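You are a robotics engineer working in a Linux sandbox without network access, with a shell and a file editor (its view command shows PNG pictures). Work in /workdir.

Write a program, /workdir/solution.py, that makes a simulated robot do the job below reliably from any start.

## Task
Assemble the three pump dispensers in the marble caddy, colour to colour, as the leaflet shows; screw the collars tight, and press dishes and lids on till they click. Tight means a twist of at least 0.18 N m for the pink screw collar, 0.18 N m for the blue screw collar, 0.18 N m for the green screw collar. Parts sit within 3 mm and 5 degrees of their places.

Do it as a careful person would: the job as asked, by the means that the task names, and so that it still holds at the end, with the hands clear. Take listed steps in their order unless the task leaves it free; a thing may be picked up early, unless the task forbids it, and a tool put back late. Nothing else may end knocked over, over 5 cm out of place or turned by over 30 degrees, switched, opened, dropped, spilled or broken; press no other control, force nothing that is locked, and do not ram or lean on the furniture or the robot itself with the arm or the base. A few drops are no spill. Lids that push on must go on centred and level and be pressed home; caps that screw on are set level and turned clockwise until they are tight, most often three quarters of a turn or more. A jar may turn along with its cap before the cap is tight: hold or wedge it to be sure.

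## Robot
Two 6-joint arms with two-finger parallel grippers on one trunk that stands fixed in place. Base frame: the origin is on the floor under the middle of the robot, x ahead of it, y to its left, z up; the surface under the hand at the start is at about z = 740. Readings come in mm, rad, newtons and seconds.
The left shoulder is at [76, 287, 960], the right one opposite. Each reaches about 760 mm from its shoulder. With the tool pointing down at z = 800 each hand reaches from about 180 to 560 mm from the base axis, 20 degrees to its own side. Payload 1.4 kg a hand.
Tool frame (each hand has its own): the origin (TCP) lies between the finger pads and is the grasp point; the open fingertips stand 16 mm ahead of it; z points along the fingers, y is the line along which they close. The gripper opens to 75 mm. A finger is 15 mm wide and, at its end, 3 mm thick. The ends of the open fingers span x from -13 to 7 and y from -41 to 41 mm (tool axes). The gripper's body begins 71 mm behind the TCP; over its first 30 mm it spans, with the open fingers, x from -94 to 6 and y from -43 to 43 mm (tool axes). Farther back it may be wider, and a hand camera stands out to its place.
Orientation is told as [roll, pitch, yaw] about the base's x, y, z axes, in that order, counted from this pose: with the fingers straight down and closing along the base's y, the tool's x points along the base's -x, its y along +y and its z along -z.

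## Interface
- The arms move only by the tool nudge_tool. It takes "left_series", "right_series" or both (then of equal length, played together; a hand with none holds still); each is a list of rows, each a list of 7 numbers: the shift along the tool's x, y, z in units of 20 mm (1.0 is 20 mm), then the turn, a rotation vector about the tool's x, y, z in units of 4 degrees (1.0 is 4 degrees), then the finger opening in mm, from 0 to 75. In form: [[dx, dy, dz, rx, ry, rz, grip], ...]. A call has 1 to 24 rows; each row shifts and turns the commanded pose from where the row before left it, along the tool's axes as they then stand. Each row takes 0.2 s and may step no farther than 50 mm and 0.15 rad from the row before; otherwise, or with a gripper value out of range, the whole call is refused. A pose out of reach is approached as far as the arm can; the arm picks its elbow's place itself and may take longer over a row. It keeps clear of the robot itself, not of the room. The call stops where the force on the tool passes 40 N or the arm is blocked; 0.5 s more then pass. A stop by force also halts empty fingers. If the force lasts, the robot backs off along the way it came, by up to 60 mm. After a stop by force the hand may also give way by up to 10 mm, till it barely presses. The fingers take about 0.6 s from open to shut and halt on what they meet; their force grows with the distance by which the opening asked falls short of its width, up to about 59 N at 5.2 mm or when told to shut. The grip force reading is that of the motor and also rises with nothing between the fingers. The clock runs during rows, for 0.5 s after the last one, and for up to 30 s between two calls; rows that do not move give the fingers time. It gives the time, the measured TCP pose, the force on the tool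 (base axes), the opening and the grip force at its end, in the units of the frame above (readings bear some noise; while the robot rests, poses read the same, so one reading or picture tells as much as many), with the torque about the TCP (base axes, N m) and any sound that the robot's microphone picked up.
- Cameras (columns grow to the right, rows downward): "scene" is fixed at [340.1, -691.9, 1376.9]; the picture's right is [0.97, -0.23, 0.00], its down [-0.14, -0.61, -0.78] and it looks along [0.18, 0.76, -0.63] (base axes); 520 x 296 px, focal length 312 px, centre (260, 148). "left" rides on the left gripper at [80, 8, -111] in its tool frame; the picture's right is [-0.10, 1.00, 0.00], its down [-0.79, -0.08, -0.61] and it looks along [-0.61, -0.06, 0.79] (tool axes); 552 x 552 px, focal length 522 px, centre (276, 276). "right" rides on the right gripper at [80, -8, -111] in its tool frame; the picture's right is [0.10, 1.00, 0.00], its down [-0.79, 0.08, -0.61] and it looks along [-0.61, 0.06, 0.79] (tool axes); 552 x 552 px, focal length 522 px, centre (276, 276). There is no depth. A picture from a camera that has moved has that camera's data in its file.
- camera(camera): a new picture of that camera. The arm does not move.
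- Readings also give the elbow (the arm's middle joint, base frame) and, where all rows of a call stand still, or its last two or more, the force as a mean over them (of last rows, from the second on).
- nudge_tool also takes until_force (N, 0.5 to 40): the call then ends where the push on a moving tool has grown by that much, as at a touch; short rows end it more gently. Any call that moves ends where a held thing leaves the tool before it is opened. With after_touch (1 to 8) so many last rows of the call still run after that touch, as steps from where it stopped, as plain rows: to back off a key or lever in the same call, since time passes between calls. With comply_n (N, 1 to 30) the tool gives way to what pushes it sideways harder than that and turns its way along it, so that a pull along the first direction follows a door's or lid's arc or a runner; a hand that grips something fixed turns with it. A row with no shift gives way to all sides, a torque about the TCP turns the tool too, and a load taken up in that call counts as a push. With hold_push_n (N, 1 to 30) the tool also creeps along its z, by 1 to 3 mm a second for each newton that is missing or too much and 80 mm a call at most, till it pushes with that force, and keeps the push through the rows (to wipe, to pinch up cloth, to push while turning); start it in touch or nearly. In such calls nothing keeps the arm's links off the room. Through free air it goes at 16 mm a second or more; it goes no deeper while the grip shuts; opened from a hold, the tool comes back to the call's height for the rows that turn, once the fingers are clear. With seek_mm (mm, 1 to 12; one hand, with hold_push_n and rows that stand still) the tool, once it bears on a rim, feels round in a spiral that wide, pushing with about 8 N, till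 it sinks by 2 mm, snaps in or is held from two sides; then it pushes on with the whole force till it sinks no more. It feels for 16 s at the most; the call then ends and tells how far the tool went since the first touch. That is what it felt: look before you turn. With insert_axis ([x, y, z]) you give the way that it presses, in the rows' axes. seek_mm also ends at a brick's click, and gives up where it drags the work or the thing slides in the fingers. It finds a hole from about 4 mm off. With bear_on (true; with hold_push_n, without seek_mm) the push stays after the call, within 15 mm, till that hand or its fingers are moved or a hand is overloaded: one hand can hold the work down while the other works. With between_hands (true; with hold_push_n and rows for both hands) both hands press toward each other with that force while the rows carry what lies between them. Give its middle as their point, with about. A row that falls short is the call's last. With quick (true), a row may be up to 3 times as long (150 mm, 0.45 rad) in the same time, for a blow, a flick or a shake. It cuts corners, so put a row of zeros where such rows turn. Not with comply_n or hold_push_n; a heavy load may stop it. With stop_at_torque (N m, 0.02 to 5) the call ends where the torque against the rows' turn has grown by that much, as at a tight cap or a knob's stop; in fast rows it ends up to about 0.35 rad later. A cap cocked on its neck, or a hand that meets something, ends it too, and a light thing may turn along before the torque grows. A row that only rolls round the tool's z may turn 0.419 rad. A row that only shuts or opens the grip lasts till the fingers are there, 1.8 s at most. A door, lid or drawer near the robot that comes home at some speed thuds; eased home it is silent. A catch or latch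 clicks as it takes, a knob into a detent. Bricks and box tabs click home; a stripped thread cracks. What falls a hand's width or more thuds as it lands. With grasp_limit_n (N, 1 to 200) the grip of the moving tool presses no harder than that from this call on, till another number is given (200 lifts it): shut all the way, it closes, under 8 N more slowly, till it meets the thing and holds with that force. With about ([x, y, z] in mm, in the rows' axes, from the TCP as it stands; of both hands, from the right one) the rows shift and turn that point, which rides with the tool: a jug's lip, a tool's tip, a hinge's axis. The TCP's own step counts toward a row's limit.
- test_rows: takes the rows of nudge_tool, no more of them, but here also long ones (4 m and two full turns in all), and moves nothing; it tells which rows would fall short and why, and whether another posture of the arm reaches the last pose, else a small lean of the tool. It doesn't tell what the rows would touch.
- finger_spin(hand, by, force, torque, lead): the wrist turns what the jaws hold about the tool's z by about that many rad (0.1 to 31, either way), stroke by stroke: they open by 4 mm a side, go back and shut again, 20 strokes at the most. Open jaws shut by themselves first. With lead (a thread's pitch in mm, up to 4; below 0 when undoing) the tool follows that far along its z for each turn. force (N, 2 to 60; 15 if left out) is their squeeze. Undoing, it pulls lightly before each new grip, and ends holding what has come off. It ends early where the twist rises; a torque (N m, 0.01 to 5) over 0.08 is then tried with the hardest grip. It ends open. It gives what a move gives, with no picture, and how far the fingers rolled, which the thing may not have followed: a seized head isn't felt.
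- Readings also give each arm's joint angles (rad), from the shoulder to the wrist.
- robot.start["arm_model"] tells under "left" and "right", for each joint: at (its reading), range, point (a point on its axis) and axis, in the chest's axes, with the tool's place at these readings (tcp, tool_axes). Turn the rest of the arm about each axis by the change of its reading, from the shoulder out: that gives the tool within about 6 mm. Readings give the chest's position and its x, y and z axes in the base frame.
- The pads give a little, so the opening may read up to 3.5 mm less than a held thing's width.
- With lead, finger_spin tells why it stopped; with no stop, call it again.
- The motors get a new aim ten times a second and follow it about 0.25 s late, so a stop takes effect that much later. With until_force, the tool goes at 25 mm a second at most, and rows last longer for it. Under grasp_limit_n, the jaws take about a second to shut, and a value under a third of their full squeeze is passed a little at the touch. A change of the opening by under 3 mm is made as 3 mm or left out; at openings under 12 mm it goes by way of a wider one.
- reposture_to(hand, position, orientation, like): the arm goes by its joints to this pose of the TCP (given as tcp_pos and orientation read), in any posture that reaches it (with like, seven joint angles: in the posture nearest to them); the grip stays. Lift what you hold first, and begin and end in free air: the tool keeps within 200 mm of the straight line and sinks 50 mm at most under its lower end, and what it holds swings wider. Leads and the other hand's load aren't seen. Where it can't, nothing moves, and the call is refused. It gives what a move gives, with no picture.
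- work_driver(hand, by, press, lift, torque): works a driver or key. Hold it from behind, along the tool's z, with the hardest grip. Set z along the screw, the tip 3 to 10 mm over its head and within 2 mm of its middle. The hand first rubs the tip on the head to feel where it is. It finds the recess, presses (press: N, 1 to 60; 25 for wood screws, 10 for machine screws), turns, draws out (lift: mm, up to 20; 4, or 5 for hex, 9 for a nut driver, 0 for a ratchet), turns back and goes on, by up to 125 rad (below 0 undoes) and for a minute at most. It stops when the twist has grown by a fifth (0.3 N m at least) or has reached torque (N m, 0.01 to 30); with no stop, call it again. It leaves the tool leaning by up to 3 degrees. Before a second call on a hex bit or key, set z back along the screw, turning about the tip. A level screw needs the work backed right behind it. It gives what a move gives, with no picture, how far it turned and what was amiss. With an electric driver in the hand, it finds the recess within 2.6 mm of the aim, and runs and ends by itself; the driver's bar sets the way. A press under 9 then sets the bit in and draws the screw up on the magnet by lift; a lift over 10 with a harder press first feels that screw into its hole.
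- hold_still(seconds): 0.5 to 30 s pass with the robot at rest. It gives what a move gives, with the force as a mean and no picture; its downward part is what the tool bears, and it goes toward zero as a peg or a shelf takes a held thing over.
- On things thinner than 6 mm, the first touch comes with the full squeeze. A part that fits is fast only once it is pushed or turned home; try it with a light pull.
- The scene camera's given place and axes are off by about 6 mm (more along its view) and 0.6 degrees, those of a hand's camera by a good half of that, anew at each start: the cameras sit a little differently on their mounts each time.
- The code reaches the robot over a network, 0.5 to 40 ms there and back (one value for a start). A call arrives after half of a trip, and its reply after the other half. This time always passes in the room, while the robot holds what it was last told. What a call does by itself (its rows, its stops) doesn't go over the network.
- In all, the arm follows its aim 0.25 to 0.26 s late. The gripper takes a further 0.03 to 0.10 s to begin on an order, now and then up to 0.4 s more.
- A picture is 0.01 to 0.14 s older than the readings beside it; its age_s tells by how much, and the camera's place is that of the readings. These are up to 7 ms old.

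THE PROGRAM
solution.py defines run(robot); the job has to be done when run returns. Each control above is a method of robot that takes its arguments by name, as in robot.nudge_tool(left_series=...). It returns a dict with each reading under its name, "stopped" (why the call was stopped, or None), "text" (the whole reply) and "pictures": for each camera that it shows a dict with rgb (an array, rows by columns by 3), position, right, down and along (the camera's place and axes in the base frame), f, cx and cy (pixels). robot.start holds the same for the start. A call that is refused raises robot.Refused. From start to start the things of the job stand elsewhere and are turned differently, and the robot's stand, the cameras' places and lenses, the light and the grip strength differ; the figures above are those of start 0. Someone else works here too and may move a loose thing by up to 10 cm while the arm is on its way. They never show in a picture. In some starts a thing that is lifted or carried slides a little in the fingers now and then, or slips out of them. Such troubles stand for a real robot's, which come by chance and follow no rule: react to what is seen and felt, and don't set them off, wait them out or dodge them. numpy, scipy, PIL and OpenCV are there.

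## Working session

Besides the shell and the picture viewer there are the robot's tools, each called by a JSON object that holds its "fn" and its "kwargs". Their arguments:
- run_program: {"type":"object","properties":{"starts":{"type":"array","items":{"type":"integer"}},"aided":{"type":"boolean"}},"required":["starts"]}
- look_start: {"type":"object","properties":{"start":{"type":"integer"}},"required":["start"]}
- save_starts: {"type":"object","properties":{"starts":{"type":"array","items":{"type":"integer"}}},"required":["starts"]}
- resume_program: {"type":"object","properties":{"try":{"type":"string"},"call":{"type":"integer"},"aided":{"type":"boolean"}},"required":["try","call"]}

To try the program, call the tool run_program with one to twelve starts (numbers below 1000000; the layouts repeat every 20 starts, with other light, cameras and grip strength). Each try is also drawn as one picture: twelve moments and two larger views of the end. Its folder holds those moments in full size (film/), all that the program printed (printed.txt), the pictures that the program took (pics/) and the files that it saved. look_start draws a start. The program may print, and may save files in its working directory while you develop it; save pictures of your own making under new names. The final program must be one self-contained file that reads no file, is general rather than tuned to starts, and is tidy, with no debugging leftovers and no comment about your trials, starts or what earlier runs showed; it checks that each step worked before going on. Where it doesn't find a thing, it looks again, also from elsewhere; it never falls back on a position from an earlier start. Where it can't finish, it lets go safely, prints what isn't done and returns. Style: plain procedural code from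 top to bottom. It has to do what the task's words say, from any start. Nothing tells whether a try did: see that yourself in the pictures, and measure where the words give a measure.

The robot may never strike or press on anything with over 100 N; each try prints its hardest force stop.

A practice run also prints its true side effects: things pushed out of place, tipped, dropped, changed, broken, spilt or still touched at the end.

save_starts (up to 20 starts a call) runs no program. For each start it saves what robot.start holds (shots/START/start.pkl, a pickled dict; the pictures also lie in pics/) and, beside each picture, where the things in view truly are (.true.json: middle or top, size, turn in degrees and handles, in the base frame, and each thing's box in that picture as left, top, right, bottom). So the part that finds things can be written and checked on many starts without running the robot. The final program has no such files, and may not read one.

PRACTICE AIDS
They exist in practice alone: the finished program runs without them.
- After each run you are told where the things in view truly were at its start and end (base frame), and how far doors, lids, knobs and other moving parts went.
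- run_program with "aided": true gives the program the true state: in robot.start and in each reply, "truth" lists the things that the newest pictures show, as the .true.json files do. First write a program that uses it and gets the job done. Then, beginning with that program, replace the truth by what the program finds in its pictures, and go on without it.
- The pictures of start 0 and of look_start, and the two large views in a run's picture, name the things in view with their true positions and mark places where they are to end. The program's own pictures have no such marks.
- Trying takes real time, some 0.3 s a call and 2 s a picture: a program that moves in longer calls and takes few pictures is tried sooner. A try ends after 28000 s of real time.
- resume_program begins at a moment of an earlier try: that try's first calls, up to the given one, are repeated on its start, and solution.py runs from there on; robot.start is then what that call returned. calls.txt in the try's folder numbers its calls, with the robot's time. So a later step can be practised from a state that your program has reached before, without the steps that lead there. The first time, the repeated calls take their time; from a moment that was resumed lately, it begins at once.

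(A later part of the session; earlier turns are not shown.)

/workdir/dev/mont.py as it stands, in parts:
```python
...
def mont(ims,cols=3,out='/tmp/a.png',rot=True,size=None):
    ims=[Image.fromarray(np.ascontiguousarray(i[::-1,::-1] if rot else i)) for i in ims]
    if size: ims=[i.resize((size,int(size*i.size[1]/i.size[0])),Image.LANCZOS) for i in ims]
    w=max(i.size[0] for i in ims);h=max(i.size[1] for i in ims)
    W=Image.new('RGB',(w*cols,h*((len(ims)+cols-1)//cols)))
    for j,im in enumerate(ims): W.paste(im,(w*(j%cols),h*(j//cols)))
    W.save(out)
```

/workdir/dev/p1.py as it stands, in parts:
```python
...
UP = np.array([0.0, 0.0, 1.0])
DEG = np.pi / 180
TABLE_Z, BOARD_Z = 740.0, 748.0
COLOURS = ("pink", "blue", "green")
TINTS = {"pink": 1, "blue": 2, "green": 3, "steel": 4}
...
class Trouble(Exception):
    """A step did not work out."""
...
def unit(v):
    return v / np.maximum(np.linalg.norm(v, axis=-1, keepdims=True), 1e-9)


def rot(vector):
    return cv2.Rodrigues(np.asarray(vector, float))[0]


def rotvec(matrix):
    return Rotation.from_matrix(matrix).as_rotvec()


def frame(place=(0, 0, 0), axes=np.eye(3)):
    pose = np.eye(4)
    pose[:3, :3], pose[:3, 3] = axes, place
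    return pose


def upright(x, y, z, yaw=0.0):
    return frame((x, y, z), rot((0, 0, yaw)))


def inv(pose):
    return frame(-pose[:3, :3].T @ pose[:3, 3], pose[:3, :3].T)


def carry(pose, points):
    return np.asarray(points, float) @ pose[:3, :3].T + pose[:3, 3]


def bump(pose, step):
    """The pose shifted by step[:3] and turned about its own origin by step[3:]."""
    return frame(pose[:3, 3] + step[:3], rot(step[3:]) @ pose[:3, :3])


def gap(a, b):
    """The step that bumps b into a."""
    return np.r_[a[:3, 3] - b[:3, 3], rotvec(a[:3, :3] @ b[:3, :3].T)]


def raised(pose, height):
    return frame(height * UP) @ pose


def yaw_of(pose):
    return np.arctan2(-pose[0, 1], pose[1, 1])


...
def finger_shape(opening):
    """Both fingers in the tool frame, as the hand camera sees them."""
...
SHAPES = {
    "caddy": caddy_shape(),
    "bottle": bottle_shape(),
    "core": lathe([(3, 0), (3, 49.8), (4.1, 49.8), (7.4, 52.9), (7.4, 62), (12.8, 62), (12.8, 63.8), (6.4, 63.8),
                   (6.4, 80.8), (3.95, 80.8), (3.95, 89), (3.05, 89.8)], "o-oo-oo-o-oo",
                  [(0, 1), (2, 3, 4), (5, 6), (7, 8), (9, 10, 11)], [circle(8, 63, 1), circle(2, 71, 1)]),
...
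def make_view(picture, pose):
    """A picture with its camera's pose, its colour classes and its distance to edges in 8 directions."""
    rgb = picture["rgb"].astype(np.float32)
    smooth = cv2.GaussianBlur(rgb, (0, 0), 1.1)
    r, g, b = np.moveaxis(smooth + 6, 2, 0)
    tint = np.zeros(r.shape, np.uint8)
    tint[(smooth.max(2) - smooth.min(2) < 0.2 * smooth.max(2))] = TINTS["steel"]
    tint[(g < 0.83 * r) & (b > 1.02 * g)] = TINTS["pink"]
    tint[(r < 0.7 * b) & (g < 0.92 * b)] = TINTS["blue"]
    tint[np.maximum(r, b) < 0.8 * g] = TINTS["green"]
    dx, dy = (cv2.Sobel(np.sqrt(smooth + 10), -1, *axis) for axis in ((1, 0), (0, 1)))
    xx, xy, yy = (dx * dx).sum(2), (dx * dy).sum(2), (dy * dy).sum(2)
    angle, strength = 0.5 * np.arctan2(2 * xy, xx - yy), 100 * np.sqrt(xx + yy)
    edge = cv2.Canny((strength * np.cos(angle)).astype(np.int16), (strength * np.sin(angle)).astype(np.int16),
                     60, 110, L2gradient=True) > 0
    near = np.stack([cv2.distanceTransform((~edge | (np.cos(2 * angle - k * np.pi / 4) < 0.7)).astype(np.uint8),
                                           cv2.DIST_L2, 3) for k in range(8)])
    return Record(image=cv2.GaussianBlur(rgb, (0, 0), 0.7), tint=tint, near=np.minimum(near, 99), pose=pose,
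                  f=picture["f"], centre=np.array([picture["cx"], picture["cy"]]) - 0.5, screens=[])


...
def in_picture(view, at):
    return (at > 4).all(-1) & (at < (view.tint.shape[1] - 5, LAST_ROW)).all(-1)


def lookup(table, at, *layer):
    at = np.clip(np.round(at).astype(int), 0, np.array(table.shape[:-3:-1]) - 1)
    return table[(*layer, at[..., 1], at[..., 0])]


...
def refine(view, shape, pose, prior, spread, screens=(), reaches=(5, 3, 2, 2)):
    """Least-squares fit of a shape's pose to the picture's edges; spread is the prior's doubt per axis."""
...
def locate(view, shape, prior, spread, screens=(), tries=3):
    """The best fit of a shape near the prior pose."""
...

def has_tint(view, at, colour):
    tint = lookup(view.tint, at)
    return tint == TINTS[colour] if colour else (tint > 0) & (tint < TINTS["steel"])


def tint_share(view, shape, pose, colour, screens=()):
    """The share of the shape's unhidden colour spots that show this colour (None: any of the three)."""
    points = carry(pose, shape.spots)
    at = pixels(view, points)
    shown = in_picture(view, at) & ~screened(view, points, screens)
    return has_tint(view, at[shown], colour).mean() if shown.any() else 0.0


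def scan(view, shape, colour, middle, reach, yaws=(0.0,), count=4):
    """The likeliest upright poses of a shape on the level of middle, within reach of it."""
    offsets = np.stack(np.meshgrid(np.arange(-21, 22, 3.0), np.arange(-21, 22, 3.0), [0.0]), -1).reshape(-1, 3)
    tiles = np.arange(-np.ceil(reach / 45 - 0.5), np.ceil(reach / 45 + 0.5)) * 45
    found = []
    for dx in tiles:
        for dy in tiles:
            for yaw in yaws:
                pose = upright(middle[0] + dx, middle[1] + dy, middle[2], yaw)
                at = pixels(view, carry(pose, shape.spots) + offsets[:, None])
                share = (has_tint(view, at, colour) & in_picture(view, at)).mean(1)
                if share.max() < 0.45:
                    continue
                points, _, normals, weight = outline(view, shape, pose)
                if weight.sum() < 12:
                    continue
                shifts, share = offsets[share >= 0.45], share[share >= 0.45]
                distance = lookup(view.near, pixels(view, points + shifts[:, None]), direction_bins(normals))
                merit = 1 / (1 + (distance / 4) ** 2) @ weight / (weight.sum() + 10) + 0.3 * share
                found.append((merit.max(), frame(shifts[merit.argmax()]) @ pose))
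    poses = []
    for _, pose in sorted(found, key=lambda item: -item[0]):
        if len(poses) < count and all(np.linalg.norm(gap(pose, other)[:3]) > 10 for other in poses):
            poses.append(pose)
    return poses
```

View /workdir/start0/pics/000_scene.png

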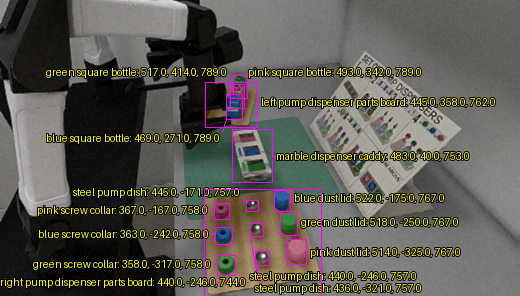

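```bash
cd /workdir; ./py -c "
import pickle,pprint
s=pickle.load(open('shots/0/start.pkl','rb'))
pprint.pprint(s['arm_model'],width=200,compact=True)
print(s.keys())
"; ls shots/0 shots/0/pics; cat shots/0/pics/*scene*true.json | head -c 5000; ls runs/005_start6 runs/005_start6/film | head -50
```

```text
{'left': {'at': [0.68015, 0.1199, 0.0, 1.51634, 1.5036, 1.56556, 0.67684],
          'axis': [[0.0, 0.0, -1.0], [0.6289, 0.7775, 0.0], [0.0, 0.0, 0.0], [0.6289, 0.7775, 0.0], [0.6289, 0.7775, 0.0], [0.7775, -0.6289, 0.0017], [0.002, 0.0052, 1.0]],
          'point': [[60.0, 300.0, -40.9], [75.5, 287.4, 0.0], [75.5, 287.4, 0.0], [100.1, 267.6, 262.1], [293.2, 111.3, 306.0], [324.0, 86.4, 232.0], [293.2, 111.1, 196.7]],
          'range': [[-2.58309, 3.01942], [-1.53589, 2.05949], [0.0, 0.0], [0.03491, 3.05433], [-1.53589, 1.53589], [0.03491, 3.10669], [-2.05949, 2.05949]],
          'slides': [False, False, False, False, False, False, False],
          'tcp': [249.0, 110.6, 65.7],
          'tool_axes': [[-1.0, 0.0033, 0.002], [0.0033, 1.0, -0.0052], [-0.002, -0.0052, -1.0]]},
 'right': {'at': [0.57282, 0.32568, 0.0, 1.50988, 1.30271, 1.56539, 0.56968],
           'axis': [[0.0, 0.0, 1.0], [-0.542, 0.8404, 0.0], [0.0, 0.0, 0.0], [-0.542, 0.8404, 0.0], [-0.542, 0.8404, 0.0], [-0.8404, -0.542, -0.0034], [-0.0001, 0.0063, -1.0]],
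           'point': [[60.0, -300.0, -40.9], [76.8, -289.1, 0.0], [76.8, -289.1, 0.0], [147.8, -243.4, 250.1], [359.7, -106.7, 243.9], [393.1, -85.2, 170.1], [359.9, -106.4, 134.6]],
           'range': [[-2.58309, 3.01942], [-1.53589, 2.05949], [0.0, 0.0], [0.03491, 3.05433], [-1.53589, 1.53589], [0.03491, 3.10669], [-2.05949, 2.05949]],
           'slides': [False, False, False, False, False, False, False],
           'tcp': [315.9, -105.7, 3.6],
           'tool_axes': [[-1.0, -0.0032, 0.0], [-0.0032, 1.0, 0.0063], [-0.0001, 0.0063, -1.0]]}}
dict_keys(['stopped', 'text', 'clock', 'left_tcp_pos', 'left_orientation', 'left_wrist_force', 'left_ft_torque', 'left_opening', 'left_grip_force', 'left_joint angles', 'left_elbow', 'right_tcp_pos', 'right_orientation', 'right_wrist_force', 'right_ft_torque', 'right_opening', 'right_grip_force', 'right_joint angles', 'right_elbow', 'chest position', 'chest axes', 'pictures', 'arm_model'])
shots/0:
pics
start.pkl

shots/0/pics:
000_left.json
000_left.png
000_left.true.json
000_right.json
000_right.png
000_right.true.json
000_scene.json
000_scene.png
000_scene.true.json
{"time_s": 0.0, "things": [{"name": "marble dispenser caddy", "centre": [483.0, 40.0, 753.0], "size": [220.0, 84.0, 26.0], "yaw": -90.0, "tilt": 0, "foot_top_z": [740.0, 766.0], "box": [232, 129, 272, 182]}, {"name": "pink square bottle", "centre": [493.0, 342.0, 789.0], "size": [48.0, 48.0, 82.0], "yaw": -108.0, "tilt": 0, "foot_top_z": [748.0, 830.0], "box": [230, 84, 244, 108]}, {"name": "pink pump core", "centre": [365.0, 306.0, 795.0], "size": [26.0, 26.0, 90.0], "yaw": -108.0, "tilt": 0, "foot_top_z": [750.0, 840.0]}, {"name": "blue square bottle", "centre": [469.0, 271.0, 789.0], "size": [48.0, 48.0, 82.0], "yaw": -108.0, "tilt": 0, "foot_top_z": [748.0, 830.0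], "box": [226, 94, 242, 119]}, {"name": "green square bottle", "centre": [517.0, 414.0, 789.0], "size": [48.0, 48.0, 82.0], "yaw": -108.0, "tilt": 0, "foot_top_z": [748.0, 830.0], "box": [233, 75, 247, 98]}, {"name": "pink screw collar", "centre": [367.0, -167.0, 758.0], "size": [38.0, 38.0, 20.0], "yaw": -93.0, "tilt": 0, "foot_top_z": [748.0, 768.0], "box": [214, 203, 229, 219]}, {"name": "steel pump dish", "centre": [445.0, -171.0, 757.0], "size": [29.0, 29.0, 18.0], "yaw": -93.0, "tilt": 0, "foot_top_z": [748.0, 766.0], "box": [246, 200, 258, 211]}, {"name": "pink dust lid", "centre": [514.0, -325.0, 767.0], "size": [38.0, 38.0, 38.0], "yaw": -93.0, "tilt": 0, "foot_top_z": [748.0, 786.0], "box": [287, 239, 306, 264]}, {"name": "blue screw collar", "centre": [363.0, -242.0, 758.0], "size": [38.0, 38.0, 20.0], "yaw": -93.0, "tilt": 0, "foot_top_z": [748.0, 768.0], "box": [215, 227, 232, 244]}, {"name": "steel pump dish", "centre": [440.0, -246.0, 757.0], "size": [29.0, 29.0, 18.0], "yaw": -93.0, "tilt": 0, "foot_top_z": [748.0, 766.0], "box": [250, 223, 263, 236]}, {"name": "blue dust lid", "centre": [522.0, -175.0, 767.0], "size": [38.0, 38.0, 38.0], "yaw": -93.0, "tilt": 0, "foot_top_z": [748.0, 786.0], "box": [274, 190, 290, 211]}, {"name": "green screw collar", "centre": [358.0, -317.0, 758.0], "size": [38.0, 38.0, 20.0], "yaw": -93.0, "tilt": 0, "foot_top_z": [748.0, 768.0], "box": [217, 255, 235, 275]}, {"name": "steel pump dish", "centre": [436.0, -321.0, 757.0], "size": [29.0, 29.0, 18.0], "yaw": -93.0, "tilt": 0, "foot_top_z": [748.0, 766.0], "box": [255, 251, 269, 265]}, {"name": "green dust lid", "centre": [518.0, -250.0, 767.0], "size": [38.0, 38.0, 38.0], "yaw": -93.0, "tilt": 0, "foot_top_z": [748.0, 786.0], "box": [280, 213, 297, 235]}, {"name": "right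 pump dispenser parts board", "centre": [440.0, -246.0, 744.0], "size": [260.0, 240.0, 8.0], "yaw": -93.0, "tilt": 0, "foot_top_z": [740.0, 748.0], "box": [204, 189, 321, 296]}, {"name": "left pump dispenser parts board", "centre": [445.0, 358.0, 762.0], "size": [260.0, 220.0, 44.0], "yaw": -108.0, "tilt": 0, "foot_top_z": [740.0, 784.0], "box": [205, 82, 257, 127]}]}runs/005_start6:
calls.txt
film
film.png
log.pkl
pics
printed.txt
solution.py

runs/005_start6/film:
00_0s.png
01_17s.png
02_29s.png
03_47s.png
04_65s.png
05_84s.png
06_96s.png
07_118s.png
08_141s.png
09_166s.png
10_185s.png
11_215s.png
```

```bash
cd /workdir; cat > /tmp/a.py <<'E'
import pickle; from mont import mont
L=pickle.load(open('/workdir/runs/005_start6/log.pkl','rb'))
print([(i,t[0]) for i,t in enumerate(L) if t[0]!='caddy'])
mont([L[i][2]['rgb'] for i in (10,81,83,89,91,92)])
E
./py /tmp/a.py; head -20 runs/005_start6/calls.txt
```

```text
[(0, 'start'), (81, 'rb'), (82, 'rb'), (83, 'rb'), (84, 'rb'), (85, 'rb'), (86, 'rb'), (87, 'rb'), (88, 'rb'), (89, 'lb'), (90, 'lb'), (91, 'lb'), (92, 'lb'), (93, 'lb'), (94, 'lb'), (95, 'lb'), (96, 'lb'), (97, 'lb'), (98, 'lb'), (99, 'lb'), (100, 'lb'), (101, 'grip'), (102, 'grip'), (103, 'grip'), (104, 'grip'), (105, 'grip')]
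1 2.3 s nudge_tool
2 5.9 s nudge_tool
3 8.4 s nudge_tool
4 8.5 s camera
5 9.6 s nudge_tool
6 9.7 s camera
7 11.4 s nudge_tool
8 11.5 s camera
9 13.4 s nudge_tool
10 13.5 s camera
11 15.0 s nudge_tool
12 15.1 s camera
13 16.6 s nudge_tool
14 16.7 s camera
15 18.8 s nudge_tool
16 18.9 s camera
17 20.0 s nudge_tool
18 20.1 s camera
19 23.4 s nudge_tool
20 23.5 s camera
```

View /tmp/a.png

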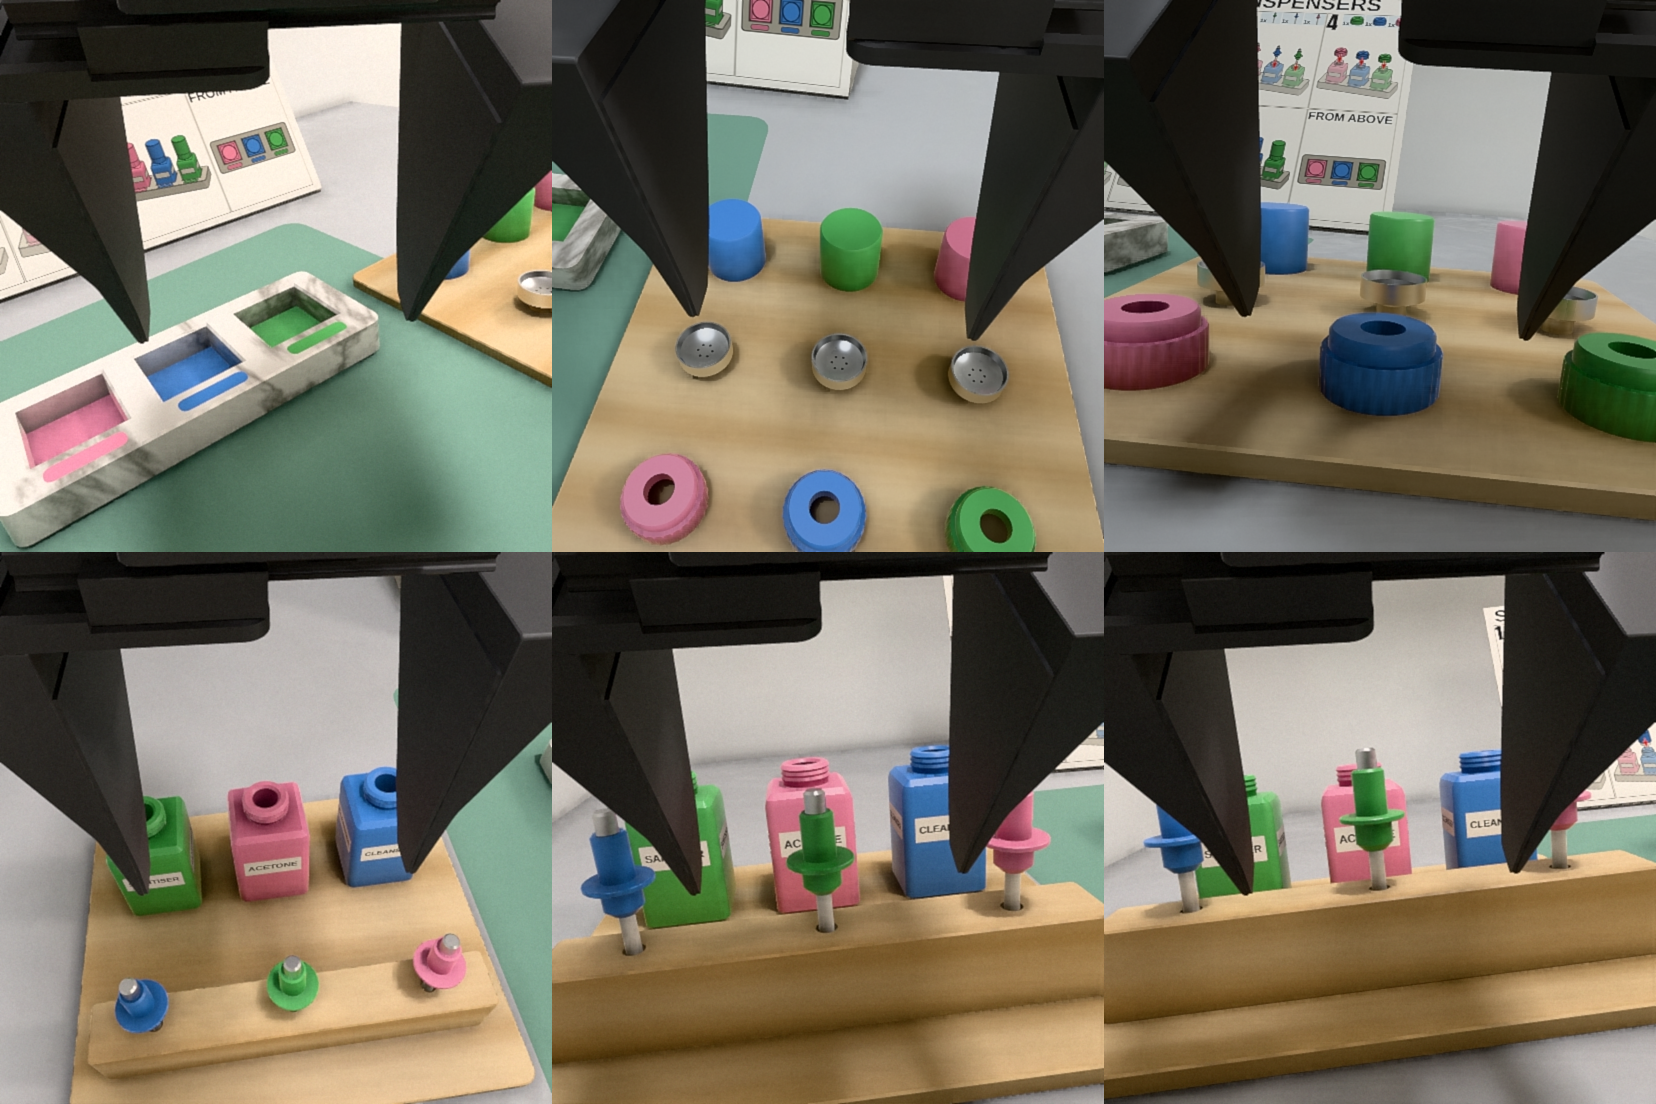

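```bash
cd /workdir; cat > dev/p2.py <<'E'

# ---------------------------------------------------------------- arms
# The readings come from the motors.  An arm's errors (joint offsets, sag under gravity,
# and small misplacements of its base and its tool) turn them into the true tool pose.

JOINTS = [0, 1, 3, 4, 5, 6]         # the readings also list a joint that the arm doesn't have
DOWN = np.diag([-1.0, 1.0, -1.0])
LINK_WEIGHTS = np.array([0, 13.7, 9.8, 4.4, 3.4, 5.9]) / 1000
ERROR_DOUBT = np.r_[[0.03] * 6, [1e-6, 0.002, 0.002, 0.006, 0.008, 0.002], [2.0] * 3, [0.008] * 3, [0.7] * 3, [0.004] * 3]
JOINT_PLAY = 0.0015


def nearest_rotation(columns):
    return Rotation.from_matrix(np.transpose(columns)).as_matrix()


def picture_pose(picture):
    return frame(picture["position"], nearest_rotation([picture[axis] for axis in ("right", "down", "along")]))


def read_pose(reply, side):
    return frame(reply[side + "_tcp_pos"], Rotation.from_euler("xyz", reply[side + "_orientation"]).as_matrix() @ DOWN)


def make_arm(robot, side):
    start = robot.start
    model = {key: np.array(value) for key, value in start["arm_model"][side].items()}
    chest = frame(start["chest position"], nearest_rotation(start["chest axes"]))
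    mount = inv(read_pose(start, side)) @ picture_pose(start["pictures"][side])
    arm = Record(robot=robot, side=side, sign=1 if side == "left" else -1, rest=model["at"][JOINTS],
                 limits=model["range"][JOINTS], pivots=carry(chest, model["point"][JOINTS]),
                 axes=unit(model["axis"][JOINTS]) @ chest[:3, :3].T, given_mount=mount, mount=mount,
                 rest_tool=chest @ frame(model["tcp"], nearest_rotation(model["tool_axes"])),
                 errors=np.zeros(24), grip=75.0, held=None)
    note_reply(arm, start)
    return arm


def forward(arm, q):
    """The tool pose at these joint angles, its rate of change per joint, and the joints' places."""
    pose, axes, pivots = np.eye(4), np.empty((6, 3)), np.empty((6, 3))
    for k in range(6):
        axes[k], pivots[k] = pose[:3, :3] @ arm.axes[k], carry(pose, arm.pivots[k])
        turn = rot(arm.axes[k] * (q[k] - arm.rest[k]))
        pose = pose @ frame(arm.pivots[k] - turn @ arm.pivots[k], turn)
    pose = pose @ arm.rest_tool
    return pose, np.c_[np.cross(axes, pose[:3, 3] - pivots), axes].T, pivots


def gravity_torques(arm, q):
    pose, rates, pivots = forward(arm, q)
    middles = np.vstack([(pivots[:3] + pivots[1:4]) / 2, pivots[4:], carry(pose, (-44, 0, -100))])
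    return np.array([LINK_WEIGHTS[k:] @ np.cross(UP, middles[k:] - pivots[k]) @ rates[3:, k] for k in range(6)])


def true_chain(arm, q):
    """The true tool pose at these joint readings, and its rate of change per joint."""
    offsets, sag, base, tool = arm.errors.reshape(4, 6)
    pose, rates, _ = forward(arm, q + offsets + sag * gravity_torques(arm, q))
    foot = frame(arm.pivots[0])
    return bump(foot, base) @ inv(foot) @ pose @ bump(np.eye(4), tool), rates


def tool_pose(arm):
    return true_chain(arm, arm.q)[0]


def solve_joints(arm, goal, q, chain=forward):
    """The joint angles near q at which the chain reaches the goal, or None."""
    scale = np.array([1, 1, 1, 200, 200, 200])
    for _ in range(25):
        pose, rates = chain(arm, q)[:2]
        miss, rates = gap(goal, pose) * scale, rates * scale[:, None]
        if np.linalg.norm(miss) < 0.02:
            return q
        change = np.linalg.solve(rates.T @ rates + 4 * np.eye(6), rates.T @ miss)
        q = np.clip(q + change * min(1, 0.4 / np.abs(change).max()), *arm.limits.T)
    return None


def note_pose(arm, pose):
    q = solve_joints(arm, pose, arm.q)
    if q is not None:
        arm.q = q


def note_reply(arm, reply):
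    arm.reply, arm.q = reply, np.array(reply[arm.side + "_joint angles"])[JOINTS]
    arm.opening = reply[arm.side + "_opening"]
    note_pose(arm, read_pose(reply, arm.side))


def look(arm):
    """A new view from the arm's camera, in which the fingers hide what is behind them."""
    picture = arm.robot.camera(camera=arm.side)["pictures"][arm.side]
    note_pose(arm, picture_pose(picture) @ inv(arm.given_mount))
    tool = tool_pose(arm)
    view = make_view(picture, tool @ arm.mount)
    view.screens = [(finger_shape(arm.opening), tool, 0.7)]
    return view


def joint_path(arm, goals, step, turn):
    """Joint readings along straight lines through the goals, or None where the arm can't follow."""
    path, here = [arm.q], tool_pose(arm)
    for goal in goals:
        way = gap(goal, here)
        count = int(max(np.linalg.norm(way[:3]) / step, np.linalg.norm(way[3:]) / turn)) + 1
        for k in range(count):
            path.append(solve_joints(arm, bump(here, way * (k + 1) / count), path[-1], true_chain))
            if path[-1] is None:
                return None
        here = goal
    return path


def follow(arm, path, **options):
    """Send the rows that lead along a joint path; the reason for a stop, or None."""
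    poses = [forward(arm, q)[0] for q in path]
    steps = [inv(a) @ b for a, b in zip(poses, poses[1:])]
    rows = [[*(s[:3, 3] / 20).tolist(), *(rotvec(s[:3, :3]) / (4 * DEG)).tolist(), float(arm.grip)] for s in steps]
    for k in range(0, len(rows), 24):
        note_reply(arm, arm.robot.nudge_tool(**{arm.side + "_series": rows[k:k + 24]}, **options))
        if arm.reply["stopped"]:
            break
    return arm.reply["stopped"]


def move(arm, *goals, step=30.0, turn=0.12):
    """Lead the tool through free air along straight lines."""
    path = joint_path(arm, goals, step, turn)
    if path is None:
        raise Trouble(f"the {arm.side} hand can't reach that far")
    if follow(arm, path + path[-1:]):
        raise Trouble(f"the {arm.side} hand was stopped on its way")


def hand_axes(tilt, yaw, roll=0.0):
    """Tool axes with the fingers pitched forward by tilt from straight down, heading along yaw."""
    return rot(UP * yaw) @ rot((0, -tilt, 0)) @ rot((roll, 0, 0)) @ DOWN


def bearing(arm, point):
    return np.arctan2(*(np.asarray(point)[:2] - arm.pivots[0, :2])[::-1])


def viewpoint(arm, point, distance, tilt, swing, roll=0.0):
    """The tool pose that shows the point in the clear part of the picture; swing counts from the arm's bearing."""
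    axes = hand_axes(tilt, bearing(arm, point) + swing, roll)
    return frame(point - axes @ (distance * np.array([-0.42, 0, 0.907]) + arm.given_mount[:3, 3]), axes)


# ---------------------------------------------------------------- calibration

def lever(point, pivot, axes=np.eye(3)):
    """How a shift and turn about the pivot, along the given axes, move a frame at the point."""
    return np.block([[axes, np.cross(axes.T, point - pivot).T], [np.zeros((3, 3)), axes]])


def fit_mount(arm, view, mounts):
    """Place the camera on the hand by the outline of the fingers."""
    given = view.pose @ inv(arm.given_mount)
    bare, fingers = Record(**{**vars(view), "screens": []}), finger_shape(arm.opening)
    spread = (4, 4, 4, 0.005, 0.005, 0.005)
    fit = refine(bare, fingers, view.pose @ inv(arm.mount), given, spread)
    if fit.quality < 0.85:
        fit = locate(bare, fingers, given, spread, tries=6)
    if fit.quality > 0.85:
        mounts.append(gap(inv(fit.pose) @ view.pose, arm.given_mount))
        arm.mount = bump(arm.given_mount, np.median(mounts, axis=0))
        view.screens = [(fingers, view.pose @ inv(arm.mount), 0.7)]


def fit_errors(arm, sightings):
    """Fit the arm's errors to sightings of the caddy; its pose, and how badly each sighting agrees."""
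    arm.errors = np.zeros(24)
    first = true_chain(arm, sightings[0].q)[0] @ arm.mount @ sightings[0].seen
    caddy = upright(first[0, 3], first[1, 3], TABLE_Z, yaw_of(first))
    slides = np.eye(6)[:, [0, 1, 5]]
    stiffness = np.diag(np.r_[ERROR_DOUBT ** -2, 0, 0, 0])
    for _ in range(4):
        normal, pull, misfits = stiffness.copy(), stiffness @ np.r_[arm.errors, 0, 0, 0], []
        for sighting in sightings:
            tool, rates = true_chain(arm, sighting.q)
            seen = tool @ arm.mount @ sighting.seen
            joints = lever(seen[:3, 3], tool[:3, 3]) @ rates
            slopes = np.c_[joints, joints * gravity_torques(arm, sighting.q), lever(seen[:3, 3], arm.pivots[0]),
                           lever(seen[:3, 3], tool[:3, 3], tool[:3, :3]), -slides]
            trust = np.linalg.inv(sighting.doubt + JOINT_PLAY ** 2 * joints @ joints.T + np.diag([0.05] * 3 + [1e-6] * 3))
            miss = gap(seen, caddy)
            normal, pull = normal + slopes.T @ trust @ slopes, pull + slopes.T @ trust @ miss
            misfits.append(np.sqrt(miss @ trust @ miss / 6))
        change = -np.linalg.solve(normal, pull)
        arm.errors, caddy = arm.errors + change[:24], bump(caddy, slides @ change[24:])
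    return caddy, np.array(misfits)
E
cat > dev/harness.py <<'E'


# ---------------------------------------------------------------- dev harness
import pickle, time, sys
np.set_printoptions(precision=2, suppress=True, linewidth=170)
LOG = []
TRUTH = {}
def fmt(d):
    return "[" + " ".join(f"{v:.2f}" for v in d[:3]) + " | " + " ".join(f"{v / DEG:.2f}" for v in d[3:]) + "]"
def extra(rep):
    return [l for l in rep['text'].split('\n') if not l.startswith(('left_', 'right_', 'chest', 'clock')) and 'joints allow' not in l]
class Spy:
    def __init__(s, robot):
        s.robot, s.start, s.Refused, s.n = robot, robot.start, robot.Refused, 0
    def __getattr__(s, name):
        def call(**kw):
            rep = getattr(s.robot, name)(**kw)
            s.n += 1
            for t in rep.get('truth') or []:
                TRUTH[t['name']] = t
            LOG.append((name, kw, rep))
            return rep
        return call
def save():
    pickle.dump(LOG, open('log.pkl', 'wb'))
E
cat > /tmp/t1.py <<'E'
exec(open('/workdir/dev/p1.py').read()); exec(open('/workdir/dev/p2.py').read()); exec(open('/workdir/dev/harness.py').read())
L=pickle.load(open('/workdir/runs/005_start6/log.pkl','rb'))
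for side,idx in (('left',range(3,41)),('right',range(41,81))):
    rb=Record(start=L[0][1]); arm=make_arm(rb,side); mounts=[]; S=[]; t=time.time()
    for i in idx:
        note_reply(arm,L[i][1]); rb.camera=lambda camera:{'pictures':{side:L[i][2]}}
        v=look(arm); fit_mount(arm,v,mounts)
        prior=upright(535,24,740,-92*DEG) if len(S)<1 else caddy
        f=locate(v,SHAPES['caddy'],prior,(10,10,8,.03,.03,.03),tries=5)
        if f.quality>0.7:
            S.append(Record(q=arm.q,seen=inv(v.pose)@f.pose,doubt=f.doubt))
            if len(S)<=8: caddy,mis=fit_errors(arm,S)
        print(i,f'{f.quality:.2f} {f.support:.0f}',fmt(gap(f.pose,prior)),fmt(np.sqrt(np.diag(f.doubt))) if i%5==0 else '')
    print(time.time()-t, mis, fmt(gap(arm.mount,arm.given_mount)),fmt(np.std(mounts,0)),len(mounts)); caddy,mis=fit_errors(arm,S); print(mis, caddy[:3,3], arm.errors.reshape(4,6)*[[57]*6,[57]*6,[1,1,1,57,57,57],[1,1,1,57,57,57]])
E
./py /tmp/t1.py
```

```text
3 0.80 291 [4.13 -4.86 0.03 | -1.95 1.07 -0.50] 
4 0.84 333 [-1.59 0.54 0.50 | 0.12 0.70 -0.11] 
5 0.99 288 [-0.03 1.99 -1.02 | 0.11 0.14 0.17] [0.47 0.17 0.22 | 0.12 0.12 0.24]
6 0.91 308 [-1.14 -0.37 -0.50 | -0.04 0.18 -0.05] 
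7 0.71 253 [-0.79 -0.27 -0.51 | 0.08 0.13 0.03] 
8 0.82 317 [0.08 -0.27 0.70 | 0.01 -0.12 -0.09] 
9 0.90 270 [-1.34 0.64 0.43 | 0.05 0.04 0.01] 
10 0.85 292 [-0.48 -0.93 -0.62 | -0.02 0.07 -0.02] [0.35 0.15 0.26 | 0.14 0.11 0.17]
11 0.81 259 [0.82 -3.36 -1.10 | -0.35 -0.30 -0.60] 
12 0.90 270 [-0.44 -1.70 -1.86 | 0.09 -0.25 -0.26] 
13 0.75 233 [0.15 -0.81 0.42 | 0.02 -0.04 0.04] 
14 0.80 236 [-0.48 0.36 -0.82 | -0.03 0.21 -0.05] 
15 0.80 270 [-0.88 -1.45 0.10 | 0.09 0.11 -0.14] [0.18 0.06 0.18 | 0.12 0.12 0.10]
16 0.74 247 [1.85 0.93 -0.88 | -0.48 -0.42 -0.20] 
17 0.98 318 [0.25 -0.69 -0.08 | -0.02 0.01 0.06] 
18 0.83 303 [1.04 0.79 -0.16 | -0.08 0.04 0.05] 
19 0.81 283 [1.06 1.33 -0.02 | -0.06 0.15 0.17] 
20 0.99 290 [0.78 1.39 -0.09 | -0.05 0.08 0.05] [0.37 0.13 0.21 | 0.14 0.11 0.22]
21 0.85 235 [-0.03 -0.73 -0.48 | -0.15 -0.00 -0.16] 
22 0.83 238 [0.07 -1.04 0.41 | -0.01 -0.05 -0.05] 
23 0.80 249 [0.17 0.83 -0.34 | -0.01 0.29 0.12] 
24 0.94 268 [-0.35 0.32 0.82 | -0.04 -0.02 0.01] 
25 0.85 332 [-0.53 -1.00 -0.51 | 0.02 0.08 -0.12] [0.15 0.07 0.10 | 0.10 0.09 0.11]
26 0.76 217 [0.35 1.15 -0.22 | 0.07 0.02 0.09] 
27 0.84 307 [0.80 0.04 0.26 | -0.02 -0.11 0.08] 
28 0.84 339 [-0.49 -0.74 -0.54 | 0.10 0.04 0.03] 
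29 0.86 295 [0.03 0.57 1.07 | -0.00 -0.07 0.02] 
30 0.99 319 [-0.25 0.68 -0.94 | 0.06 0.15 0.09] [0.31 0.11 0.15 | 0.12 0.10 0.22]
31 0.81 266 [-0.41 -0.64 -0.80 | -0.19 -0.13 -0.08] 
32 0.82 248 [-0.89 -0.79 -0.34 | 0.03 0.11 -0.09] 
33 0.89 318 [1.17 1.56 0.39 | 0.02 -0.03 0.16] 
34 0.86 244 [-1.12 0.78 1.57 | 0.21 0.48 0.65] 
35 0.88 312 [0.43 0.32 0.48 | -0.00 -0.05 0.08] [0.25 0.13 0.11 | 0.07 0.08 0.14]
36 0.85 260 [-1.10 -0.87 -1.02 | 0.18 -0.10 0.01] 
37 0.79 306 [-1.43 -1.65 0.95 | 0.05 -0.05 -0.07] 
38 0.86 289 [-0.19 -1.06 -0.81 | 0.02 0.05 -0.13] 
39 0.97 268 [-0.36 -0.63 0.13 | 0.04 -0.01 -0.05] 
40 0.75 295 [0.81 -1.39 -0.21 | -0.08 -0.21 -0.20] [0.27 0.20 0.15 | 0.08 0.09 0.14]
7.080359220504761 [0.66 0.35 0.54 0.28 0.34 0.34 0.53 0.45] [4.45 0.01 -3.12 | 0.20 -0.02 -0.06] [0.03 0.04 0.02 | 0.01 0.01 0.01] 38
[0.62 0.3  0.5  0.43 0.3  0.62 0.77 0.47 2.22 1.22 0.66 0.26 0.83 1.51 0.51 0.68 0.91 0.74 0.37 0.57 0.82 0.93 0.53 0.53 0.36 0.75 0.69 0.4  0.74 0.59 0.78 2.4  0.41
 1.01 1.15 0.6  0.41 0.87] [535.44  23.92 740.  ] [[ 0.97 -0.15  0.17 -0.51  2.29 -0.3 ]
 [ 0.    0.03 -0.03  0.29  0.54 -0.  ]
 [ 0.   -0.    0.44  0.41 -0.34 -0.06]
 [ 0.23  0.21 -0.27  0.22 -0.04 -0.02]]
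41 0.87 318 [-1.22 1.14 3.81 | 0.52 0.67 -0.40] 
42 0.83 207 [0.45 -0.15 0.34 | 0.30 0.01 0.04] 
43 0.89 342 [0.18 -0.53 0.38 | 0.10 0.05 0.18] 
44 0.87 271 [1.61 1.03 -3.15 | -0.02 -0.66 0.05] 
45 0.88 322 [-0.57 -0.07 -0.57 | -0.10 0.11 0.02] [0.16 0.06 0.09 | 0.07 0.08 0.10]
46 0.90 254 [-0.12 -0.43 1.52 | 0.05 0.03 0.02] 
47 0.84 370 [-0.34 1.40 2.27 | 0.07 -0.16 -0.11] 
48 0.89 273 [-2.87 0.30 -0.72 | -0.13 0.46 0.10] 
49 0.98 186 [-1.08 1.18 -1.44 | 0.08 -0.10 0.02] 
50 0.90 293 [0.56 -1.69 0.32 | -0.06 0.08 -0.28] [0.19 0.12 0.16 | 0.08 0.10 0.09]
51 0.88 321 [1.04 -0.51 1.89 | 0.19 -0.15 -0.18] 
52 0.88 278 [0.90 -1.85 -0.55 | -0.02 0.13 -0.27] 
53 0.85 281 [-1.60 0.77 -0.56 | -0.05 0.29 0.10] 
54 0.97 300 [-0.53 1.52 1.34 | 0.05 -0.06 0.04] 
55 0.77 268 [0.44 -2.21 -0.17 | -0.16 0.22 -0.31] [0.20 0.11 0.21 | 0.10 0.12 0.09]
56 0.80 287 [1.20 -0.87 0.92 | 0.05 -0.01 -0.28] 
57 0.99 262 [-0.29 -0.97 -1.38 | 0.06 -0.07 -0.13] 
58 0.91 276 [-0.49 0.59 0.04 | -0.03 -0.00 -0.04] 
59 0.99 298 [0.82 -1.00 0.69 | 0.15 0.09 -0.18] 
60 0.96 327 [0.46 0.65 0.85 | 0.11 0.01 0.05] [0.25 0.10 0.12 | 0.11 0.09 0.19]
61 0.81 255 [0.60 -1.21 -0.41 | 0.00 0.18 -0.10] 
62 0.82 278 [0.46 0.33 0.04 | -0.00 -0.02 -0.08] 
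63 0.89 305 [1.12 -1.17 -0.22 | 0.03 0.08 -0.13] 
64 0.95 206 [-1.14 0.65 -0.50 | -0.02 0.20 0.04] 
65 0.89 266 [-0.11 0.42 -1.35 | 0.24 -0.18 0.01] [0.26 0.31 0.33 | 0.11 0.17 0.07]
66 0.61 241 [-1.18 0.69 0.34 | -0.04 -0.14 0.18] 
67 0.79 260 [-0.77 -0.01 -0.54 | -0.13 0.15 -0.06] 
68 0.88 242 [0.00 0.85 1.55 | 0.12 -0.13 0.17] 
69 0.71 246 [-0.71 1.55 -0.07 | 0.02 0.04 0.06] 
70 0.86 291 [1.29 -1.71 -0.19 | -0.04 -0.02 -0.25] [0.30 0.10 0.17 | 0.12 0.08 0.18]
71 0.90 272 [1.58 1.03 -0.82 | 0.28 -0.49 0.11] 
72 0.74 255 [2.49 2.24 -4.73 | 0.32 -0.98 0.11] 
73 0.90 244 [-0.25 -0.50 0.74 | -0.05 0.07 -0.23] 
74 0.90 269 [-0.90 1.84 -0.06 | 0.13 0.01 0.18] 
75 0.81 235 [1.14 -1.52 0.42 | 0.06 0.03 -0.32] [0.35 0.10 0.18 | 0.11 0.08 0.20]
76 1.00 249 [-0.73 -0.60 -0.66 | -0.02 -0.02 -0.01] 
77 0.99 293 [-0.20 1.03 1.07 | 0.18 0.02 -0.06] 
78 0.93 304 [-0.06 -0.83 0.02 | -0.05 -0.06 0.08] 
79 0.94 350 [-0.36 0.57 0.69 | -0.07 -0.03 -0.11] 
80 0.90 328 [-0.10 -0.38 -0.01 | -0.03 0.09 0.07] [0.33 0.15 0.14 | 0.08 0.08 0.16]
7.136974573135376 [0.43 0.61 0.49 1.77 0.17 0.5  0.71 1.06] [1.74 1.31 2.41 | -0.13 -0.08 0.00] [0.02 0.03 0.04 | 0.01 0.01 0.01] 40
[0.49 0.77 0.51 1.7  0.45 0.51 0.64 1.2  0.84 0.98 0.8  0.78 1.03 0.66 1.2  0.67 0.7  0.52 0.67 0.4  0.85 0.3  0.74 0.61 0.73 0.69 0.67 0.79 0.79 1.66 3.36 0.59 0.93
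 0.88 0.51 0.45 0.85 0.57 0.36] [536.34  20.21 740.  ] [[-0.26 -0.29  0.34  0.04  0.5   0.11]
 [ 0.    0.04 -0.06  0.13  0.64 -0.  ]
 [ 0.    0.   -1.55 -0.45 -0.6  -0.01]
 [ 0.97  0.    0.26 -0.2  -0.08  0.01]]
```

```bash
cd /workdir; ./py - <<'E'
import re
s=open('dev/p1.py').read()
s=s.replace('''def has_tint(view, at, colour):
    tint = lookup(view.tint, at)
    return tint == TINTS[colour] if colour else (tint > 0) & (tint < TINTS["steel"])


def tint_share(view, shape, pose, colour, screens=()):
    """The share of the shape's unhidden colour spots that show this colour (None: any of the three)."""''','''def tint_share(view, shape, pose, tint, screens=()):
    """The share of the shape's unhidden colour spots that show the tint."""''')
s=s.replace("return has_tint(view, at[shown], colour).mean() if shown.any() else 0.0","return (lookup(view.tint, at) == tint)[shown].mean() if shown.any() else 0.0")
s=s.replace("def scan(view, shape, colour, middle","def scan(view, shape, tint, middle").replace("(has_tint(view, at, colour) & in_picture(view, at))","((lookup(view.tint, at) == tint) & in_picture(view, at))")
s=s.replace("60, 110, L2gradient","110, 200, L2gradient")
open('dev/p1.py','w').write(s)
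E
cat > dev/p3.py <<'E'

# ---------------------------------------------------------------- finding things

KINDS = ("bottle", "core", "collar", "dish", "lid")
LEVELS = {"caddy": (TABLE_Z,), "core": (BOARD_Z + 2,)}
HEADINGS = {"caddy": np.arange(-130, -49, 4) * DEG, "bottle": np.arange(0, 90, 15) * DEG}


def make_things():
    things = {(kind, colour): Record(kind=kind, name=f"{colour} {kind}", shape=SHAPES[kind], pose=None, fitted=False,
                                     tint=TINTS["steel" if kind == "dish" else colour])
              for kind in KINDS for colour in COLOURS}
    things["caddy"] = Record(kind="caddy", name="caddy", shape=SHAPES["caddy"], pose=None, fitted=False,
                             tint=np.repeat([TINTS[colour] for colour in COLOURS], 3))
    return things


def screens_for(things, thing):
    """All other known things, as what may hide this one."""
    return [(other.shape, other.pose, 0.5) for other in things.values() if other is not thing and other.pose is not None]


def spot(view, things, thing, middle, reach, doubt=2.0):
    """The best fit of a loose thing that stands within reach of middle, or None."""
    screens, best = screens_for(things, thing), None
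    spread = (3 + doubt, 3 + doubt, doubt, 0.004 * doubt, 0.004 * doubt, 0.001 if thing.shape.round else 0.1)
    taken = [other.pose[:2, 3] for other in things.values()
             if other is not thing and other.pose is not None and other.kind == thing.kind]
    for level in LEVELS.get(thing.kind, (BOARD_Z, TABLE_Z)):
        for guess in scan(view, thing.shape, thing.tint, (*middle[:2], level), reach, HEADINGS.get(thing.kind, (0.0,)), 6):
            if all(np.linalg.norm(guess[:2, 3] - place) > 25 for place in taken):
                fit = locate(view, thing.shape, guess, spread, screens, tries=1 + int(doubt) // 2)
                if fit.quality > 0.65 and tint_share(view, thing.shape, fit.pose, thing.tint, screens) > 0.6:
                    fit.merit = fit.quality * fit.support ** 0.2
                    best = fit if best is None or fit.merit > best.merit else best
    return best


def rest_pose(arm):
    return frame((290, arm.sign * 330, 990), hand_axes(10 * DEG, 0))


def calibrate(arm, things):
    """Look at the caddy from many sides until the last sightings agree on the arm's errors."""
    caddy, mounts, sightings = things["caddy"], [], []
    middle = np.array([480.0, 0, TABLE_Z]) if caddy.pose is None else caddy.pose[:3, 3]
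    stances = [(300, 15, 10, 0), (230, 30, -25, 6), (210, 35, -50, -6), (230, 15, -35, -8), (210, 35, 10, 0),
               (220, 25, 45, 8), (240, 10, 25, -5), (200, 35, 35, -6)]
    for k in range(30):
        distance, *angles = stances[k % len(stances)] * np.array([1, DEG, DEG * arm.sign, DEG])
        goal = viewpoint(arm, middle + 20 * UP, distance, *angles)
        goal[2, 3] = max(goal[2, 3], 815)
        if joint_path(arm, [goal], 30, 0.12) is None:
            continue
        move(arm, goal)
        view = look(arm)
        fit_mount(arm, view, mounts)
        doubt = 8.0 if len(sightings) < 3 else 3.0
        fit = None if caddy.pose is None else locate(view, caddy.shape, caddy.pose, doubt * np.repeat([1.2, 0.004], 3), tries=5)
        if fit is None or fit.quality < 0.65:
            fit = spot(view, things, caddy, middle, 160, doubt)
        print(k, fit and (round(fit.quality, 2), round(fit.support), fit.pose[:3, 3]), len(mounts))
        if fit is None:
            continue
        sightings.append(Record(q=arm.q, seen=inv(view.pose) @ fit.pose, doubt=fit.doubt))
        caddy.pose, misfits = fit_errors(arm, sightings)
        while misfits.max() > 2.5:
            print("drop", misfits)
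            del sightings[0]
            caddy.pose, misfits = fit_errors(arm, sightings)
        middle = caddy.pose[:3, 3]
        if len(sightings) >= 8 and mounts:
            print(misfits, fmt(gap(arm.mount, arm.given_mount)), arm.errors[:6] / DEG)
            return
    raise Trouble(f"the {arm.side} camera could not be calibrated on the caddy")


def survey(arm, things, kinds):
    """Find the parts of these kinds on the arm's side of the table."""
    wanted = [things[kind, colour] for kind in kinds for colour in COLOURS]
    for x, y, swing in ((440, 300, 0), (440, 370, 25), (440, 230, -25), (500, 300, -10), (380, 300, 10)):
        middle = np.array([x, arm.sign * y, BOARD_Z + 20])
        move(arm, viewpoint(arm, middle, 340, 10 * DEG, swing * DEG))
        view = look(arm)
        for thing in wanted:
            if thing.pose is None:
                fit = spot(view, things, thing, middle, 200)
                print(thing.name, fit and (round(fit.quality, 2), round(fit.support), fit.pose[:3, 3], round(yaw_of(fit.pose) / DEG)))
                if fit:
                    thing.pose = fit.pose
        if all(thing.pose is not None for thing in wanted):
            return
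    raise Trouble("not found: " + ", ".join(thing.name for thing in wanted if thing.pose is None))
E
cat > dev/x1.py <<'E'
def run(robot):
    robot = Spy(robot)
    import os
    print(os.path.exists('/workdir/dev/p1.py'), os.getcwd())
    arms = [make_arm(robot, s) for s in ("left", "right")]
    things = make_things()
    try:
        for arm in arms:
            move(arm, rest_pose(arm))
        for arm, kinds in ((arms[1], KINDS[2:]), (arms[0], KINDS[:2])):
            t = time.time()
            calibrate(arm, things)
            move(arm, raised(tool_pose(arm), 100))
            print('t', time.time() - t)
            survey(arm, things, kinds)
            print('t', time.time() - t)
            move(arm, rest_pose(arm))
        arm = arms[0]
        rng = np.random.default_rng(0)
        base = viewpoint(arm, things['caddy'].pose[:3, 3], 210, 30 * DEG, 10 * DEG); base[2, 3] = 830
        move(arm, base)
        for amp, n, rep in ((0, 0, 1), (0.010, 8, 1), (0.008, 10, 2), (0.016, 10, 1), (0.016, 20, 1)):
            R = []; V = []
            for i in range(12):
                a = tool_pose(arm); d = np.r_[rng.normal(size=3) * 0.8, 0, 0, 0]
                path = joint_path(arm, [bump(a, d)], 30, 0.12); q = path[-1]
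                for k in range(n):
                    path += [q + amp * (1 - k / n) * (-1) ** k * np.array([1, 1, -1.5, 2, 2, 2])] * rep
                follow(arm, path + [q, q]); v = look(arm)
                f = refine(v, SHAPES['caddy'], things['caddy'].pose, things['caddy'].pose, (3, 3, 3, .02, .02, .02))
                R.append(gap(tool_pose(arm), bump(a, d))); V.append(gap(things['caddy'].pose @ inv(f.pose) @ tool_pose(arm), tool_pose(arm)))
            print(amp, n, rep, 'step err', fmt(np.std(R[1:], 0)), 'true-read', fmt(np.std(V[1:], 0)), fmt(np.mean(V[1:], 0)))
    except Trouble as e:
        print('TROUBLE', e)
    save()
E
cat > dev/build.sh <<'E'
#!/bin/bash
cd /workdir/dev; cat p1.py p2.py p3.py "$@" > ../solution.py
E
chmod +x dev/build.sh; dev/build.sh harness.py x1.py; ./py -m py_compile solution.py
```

```text
(no output)
```

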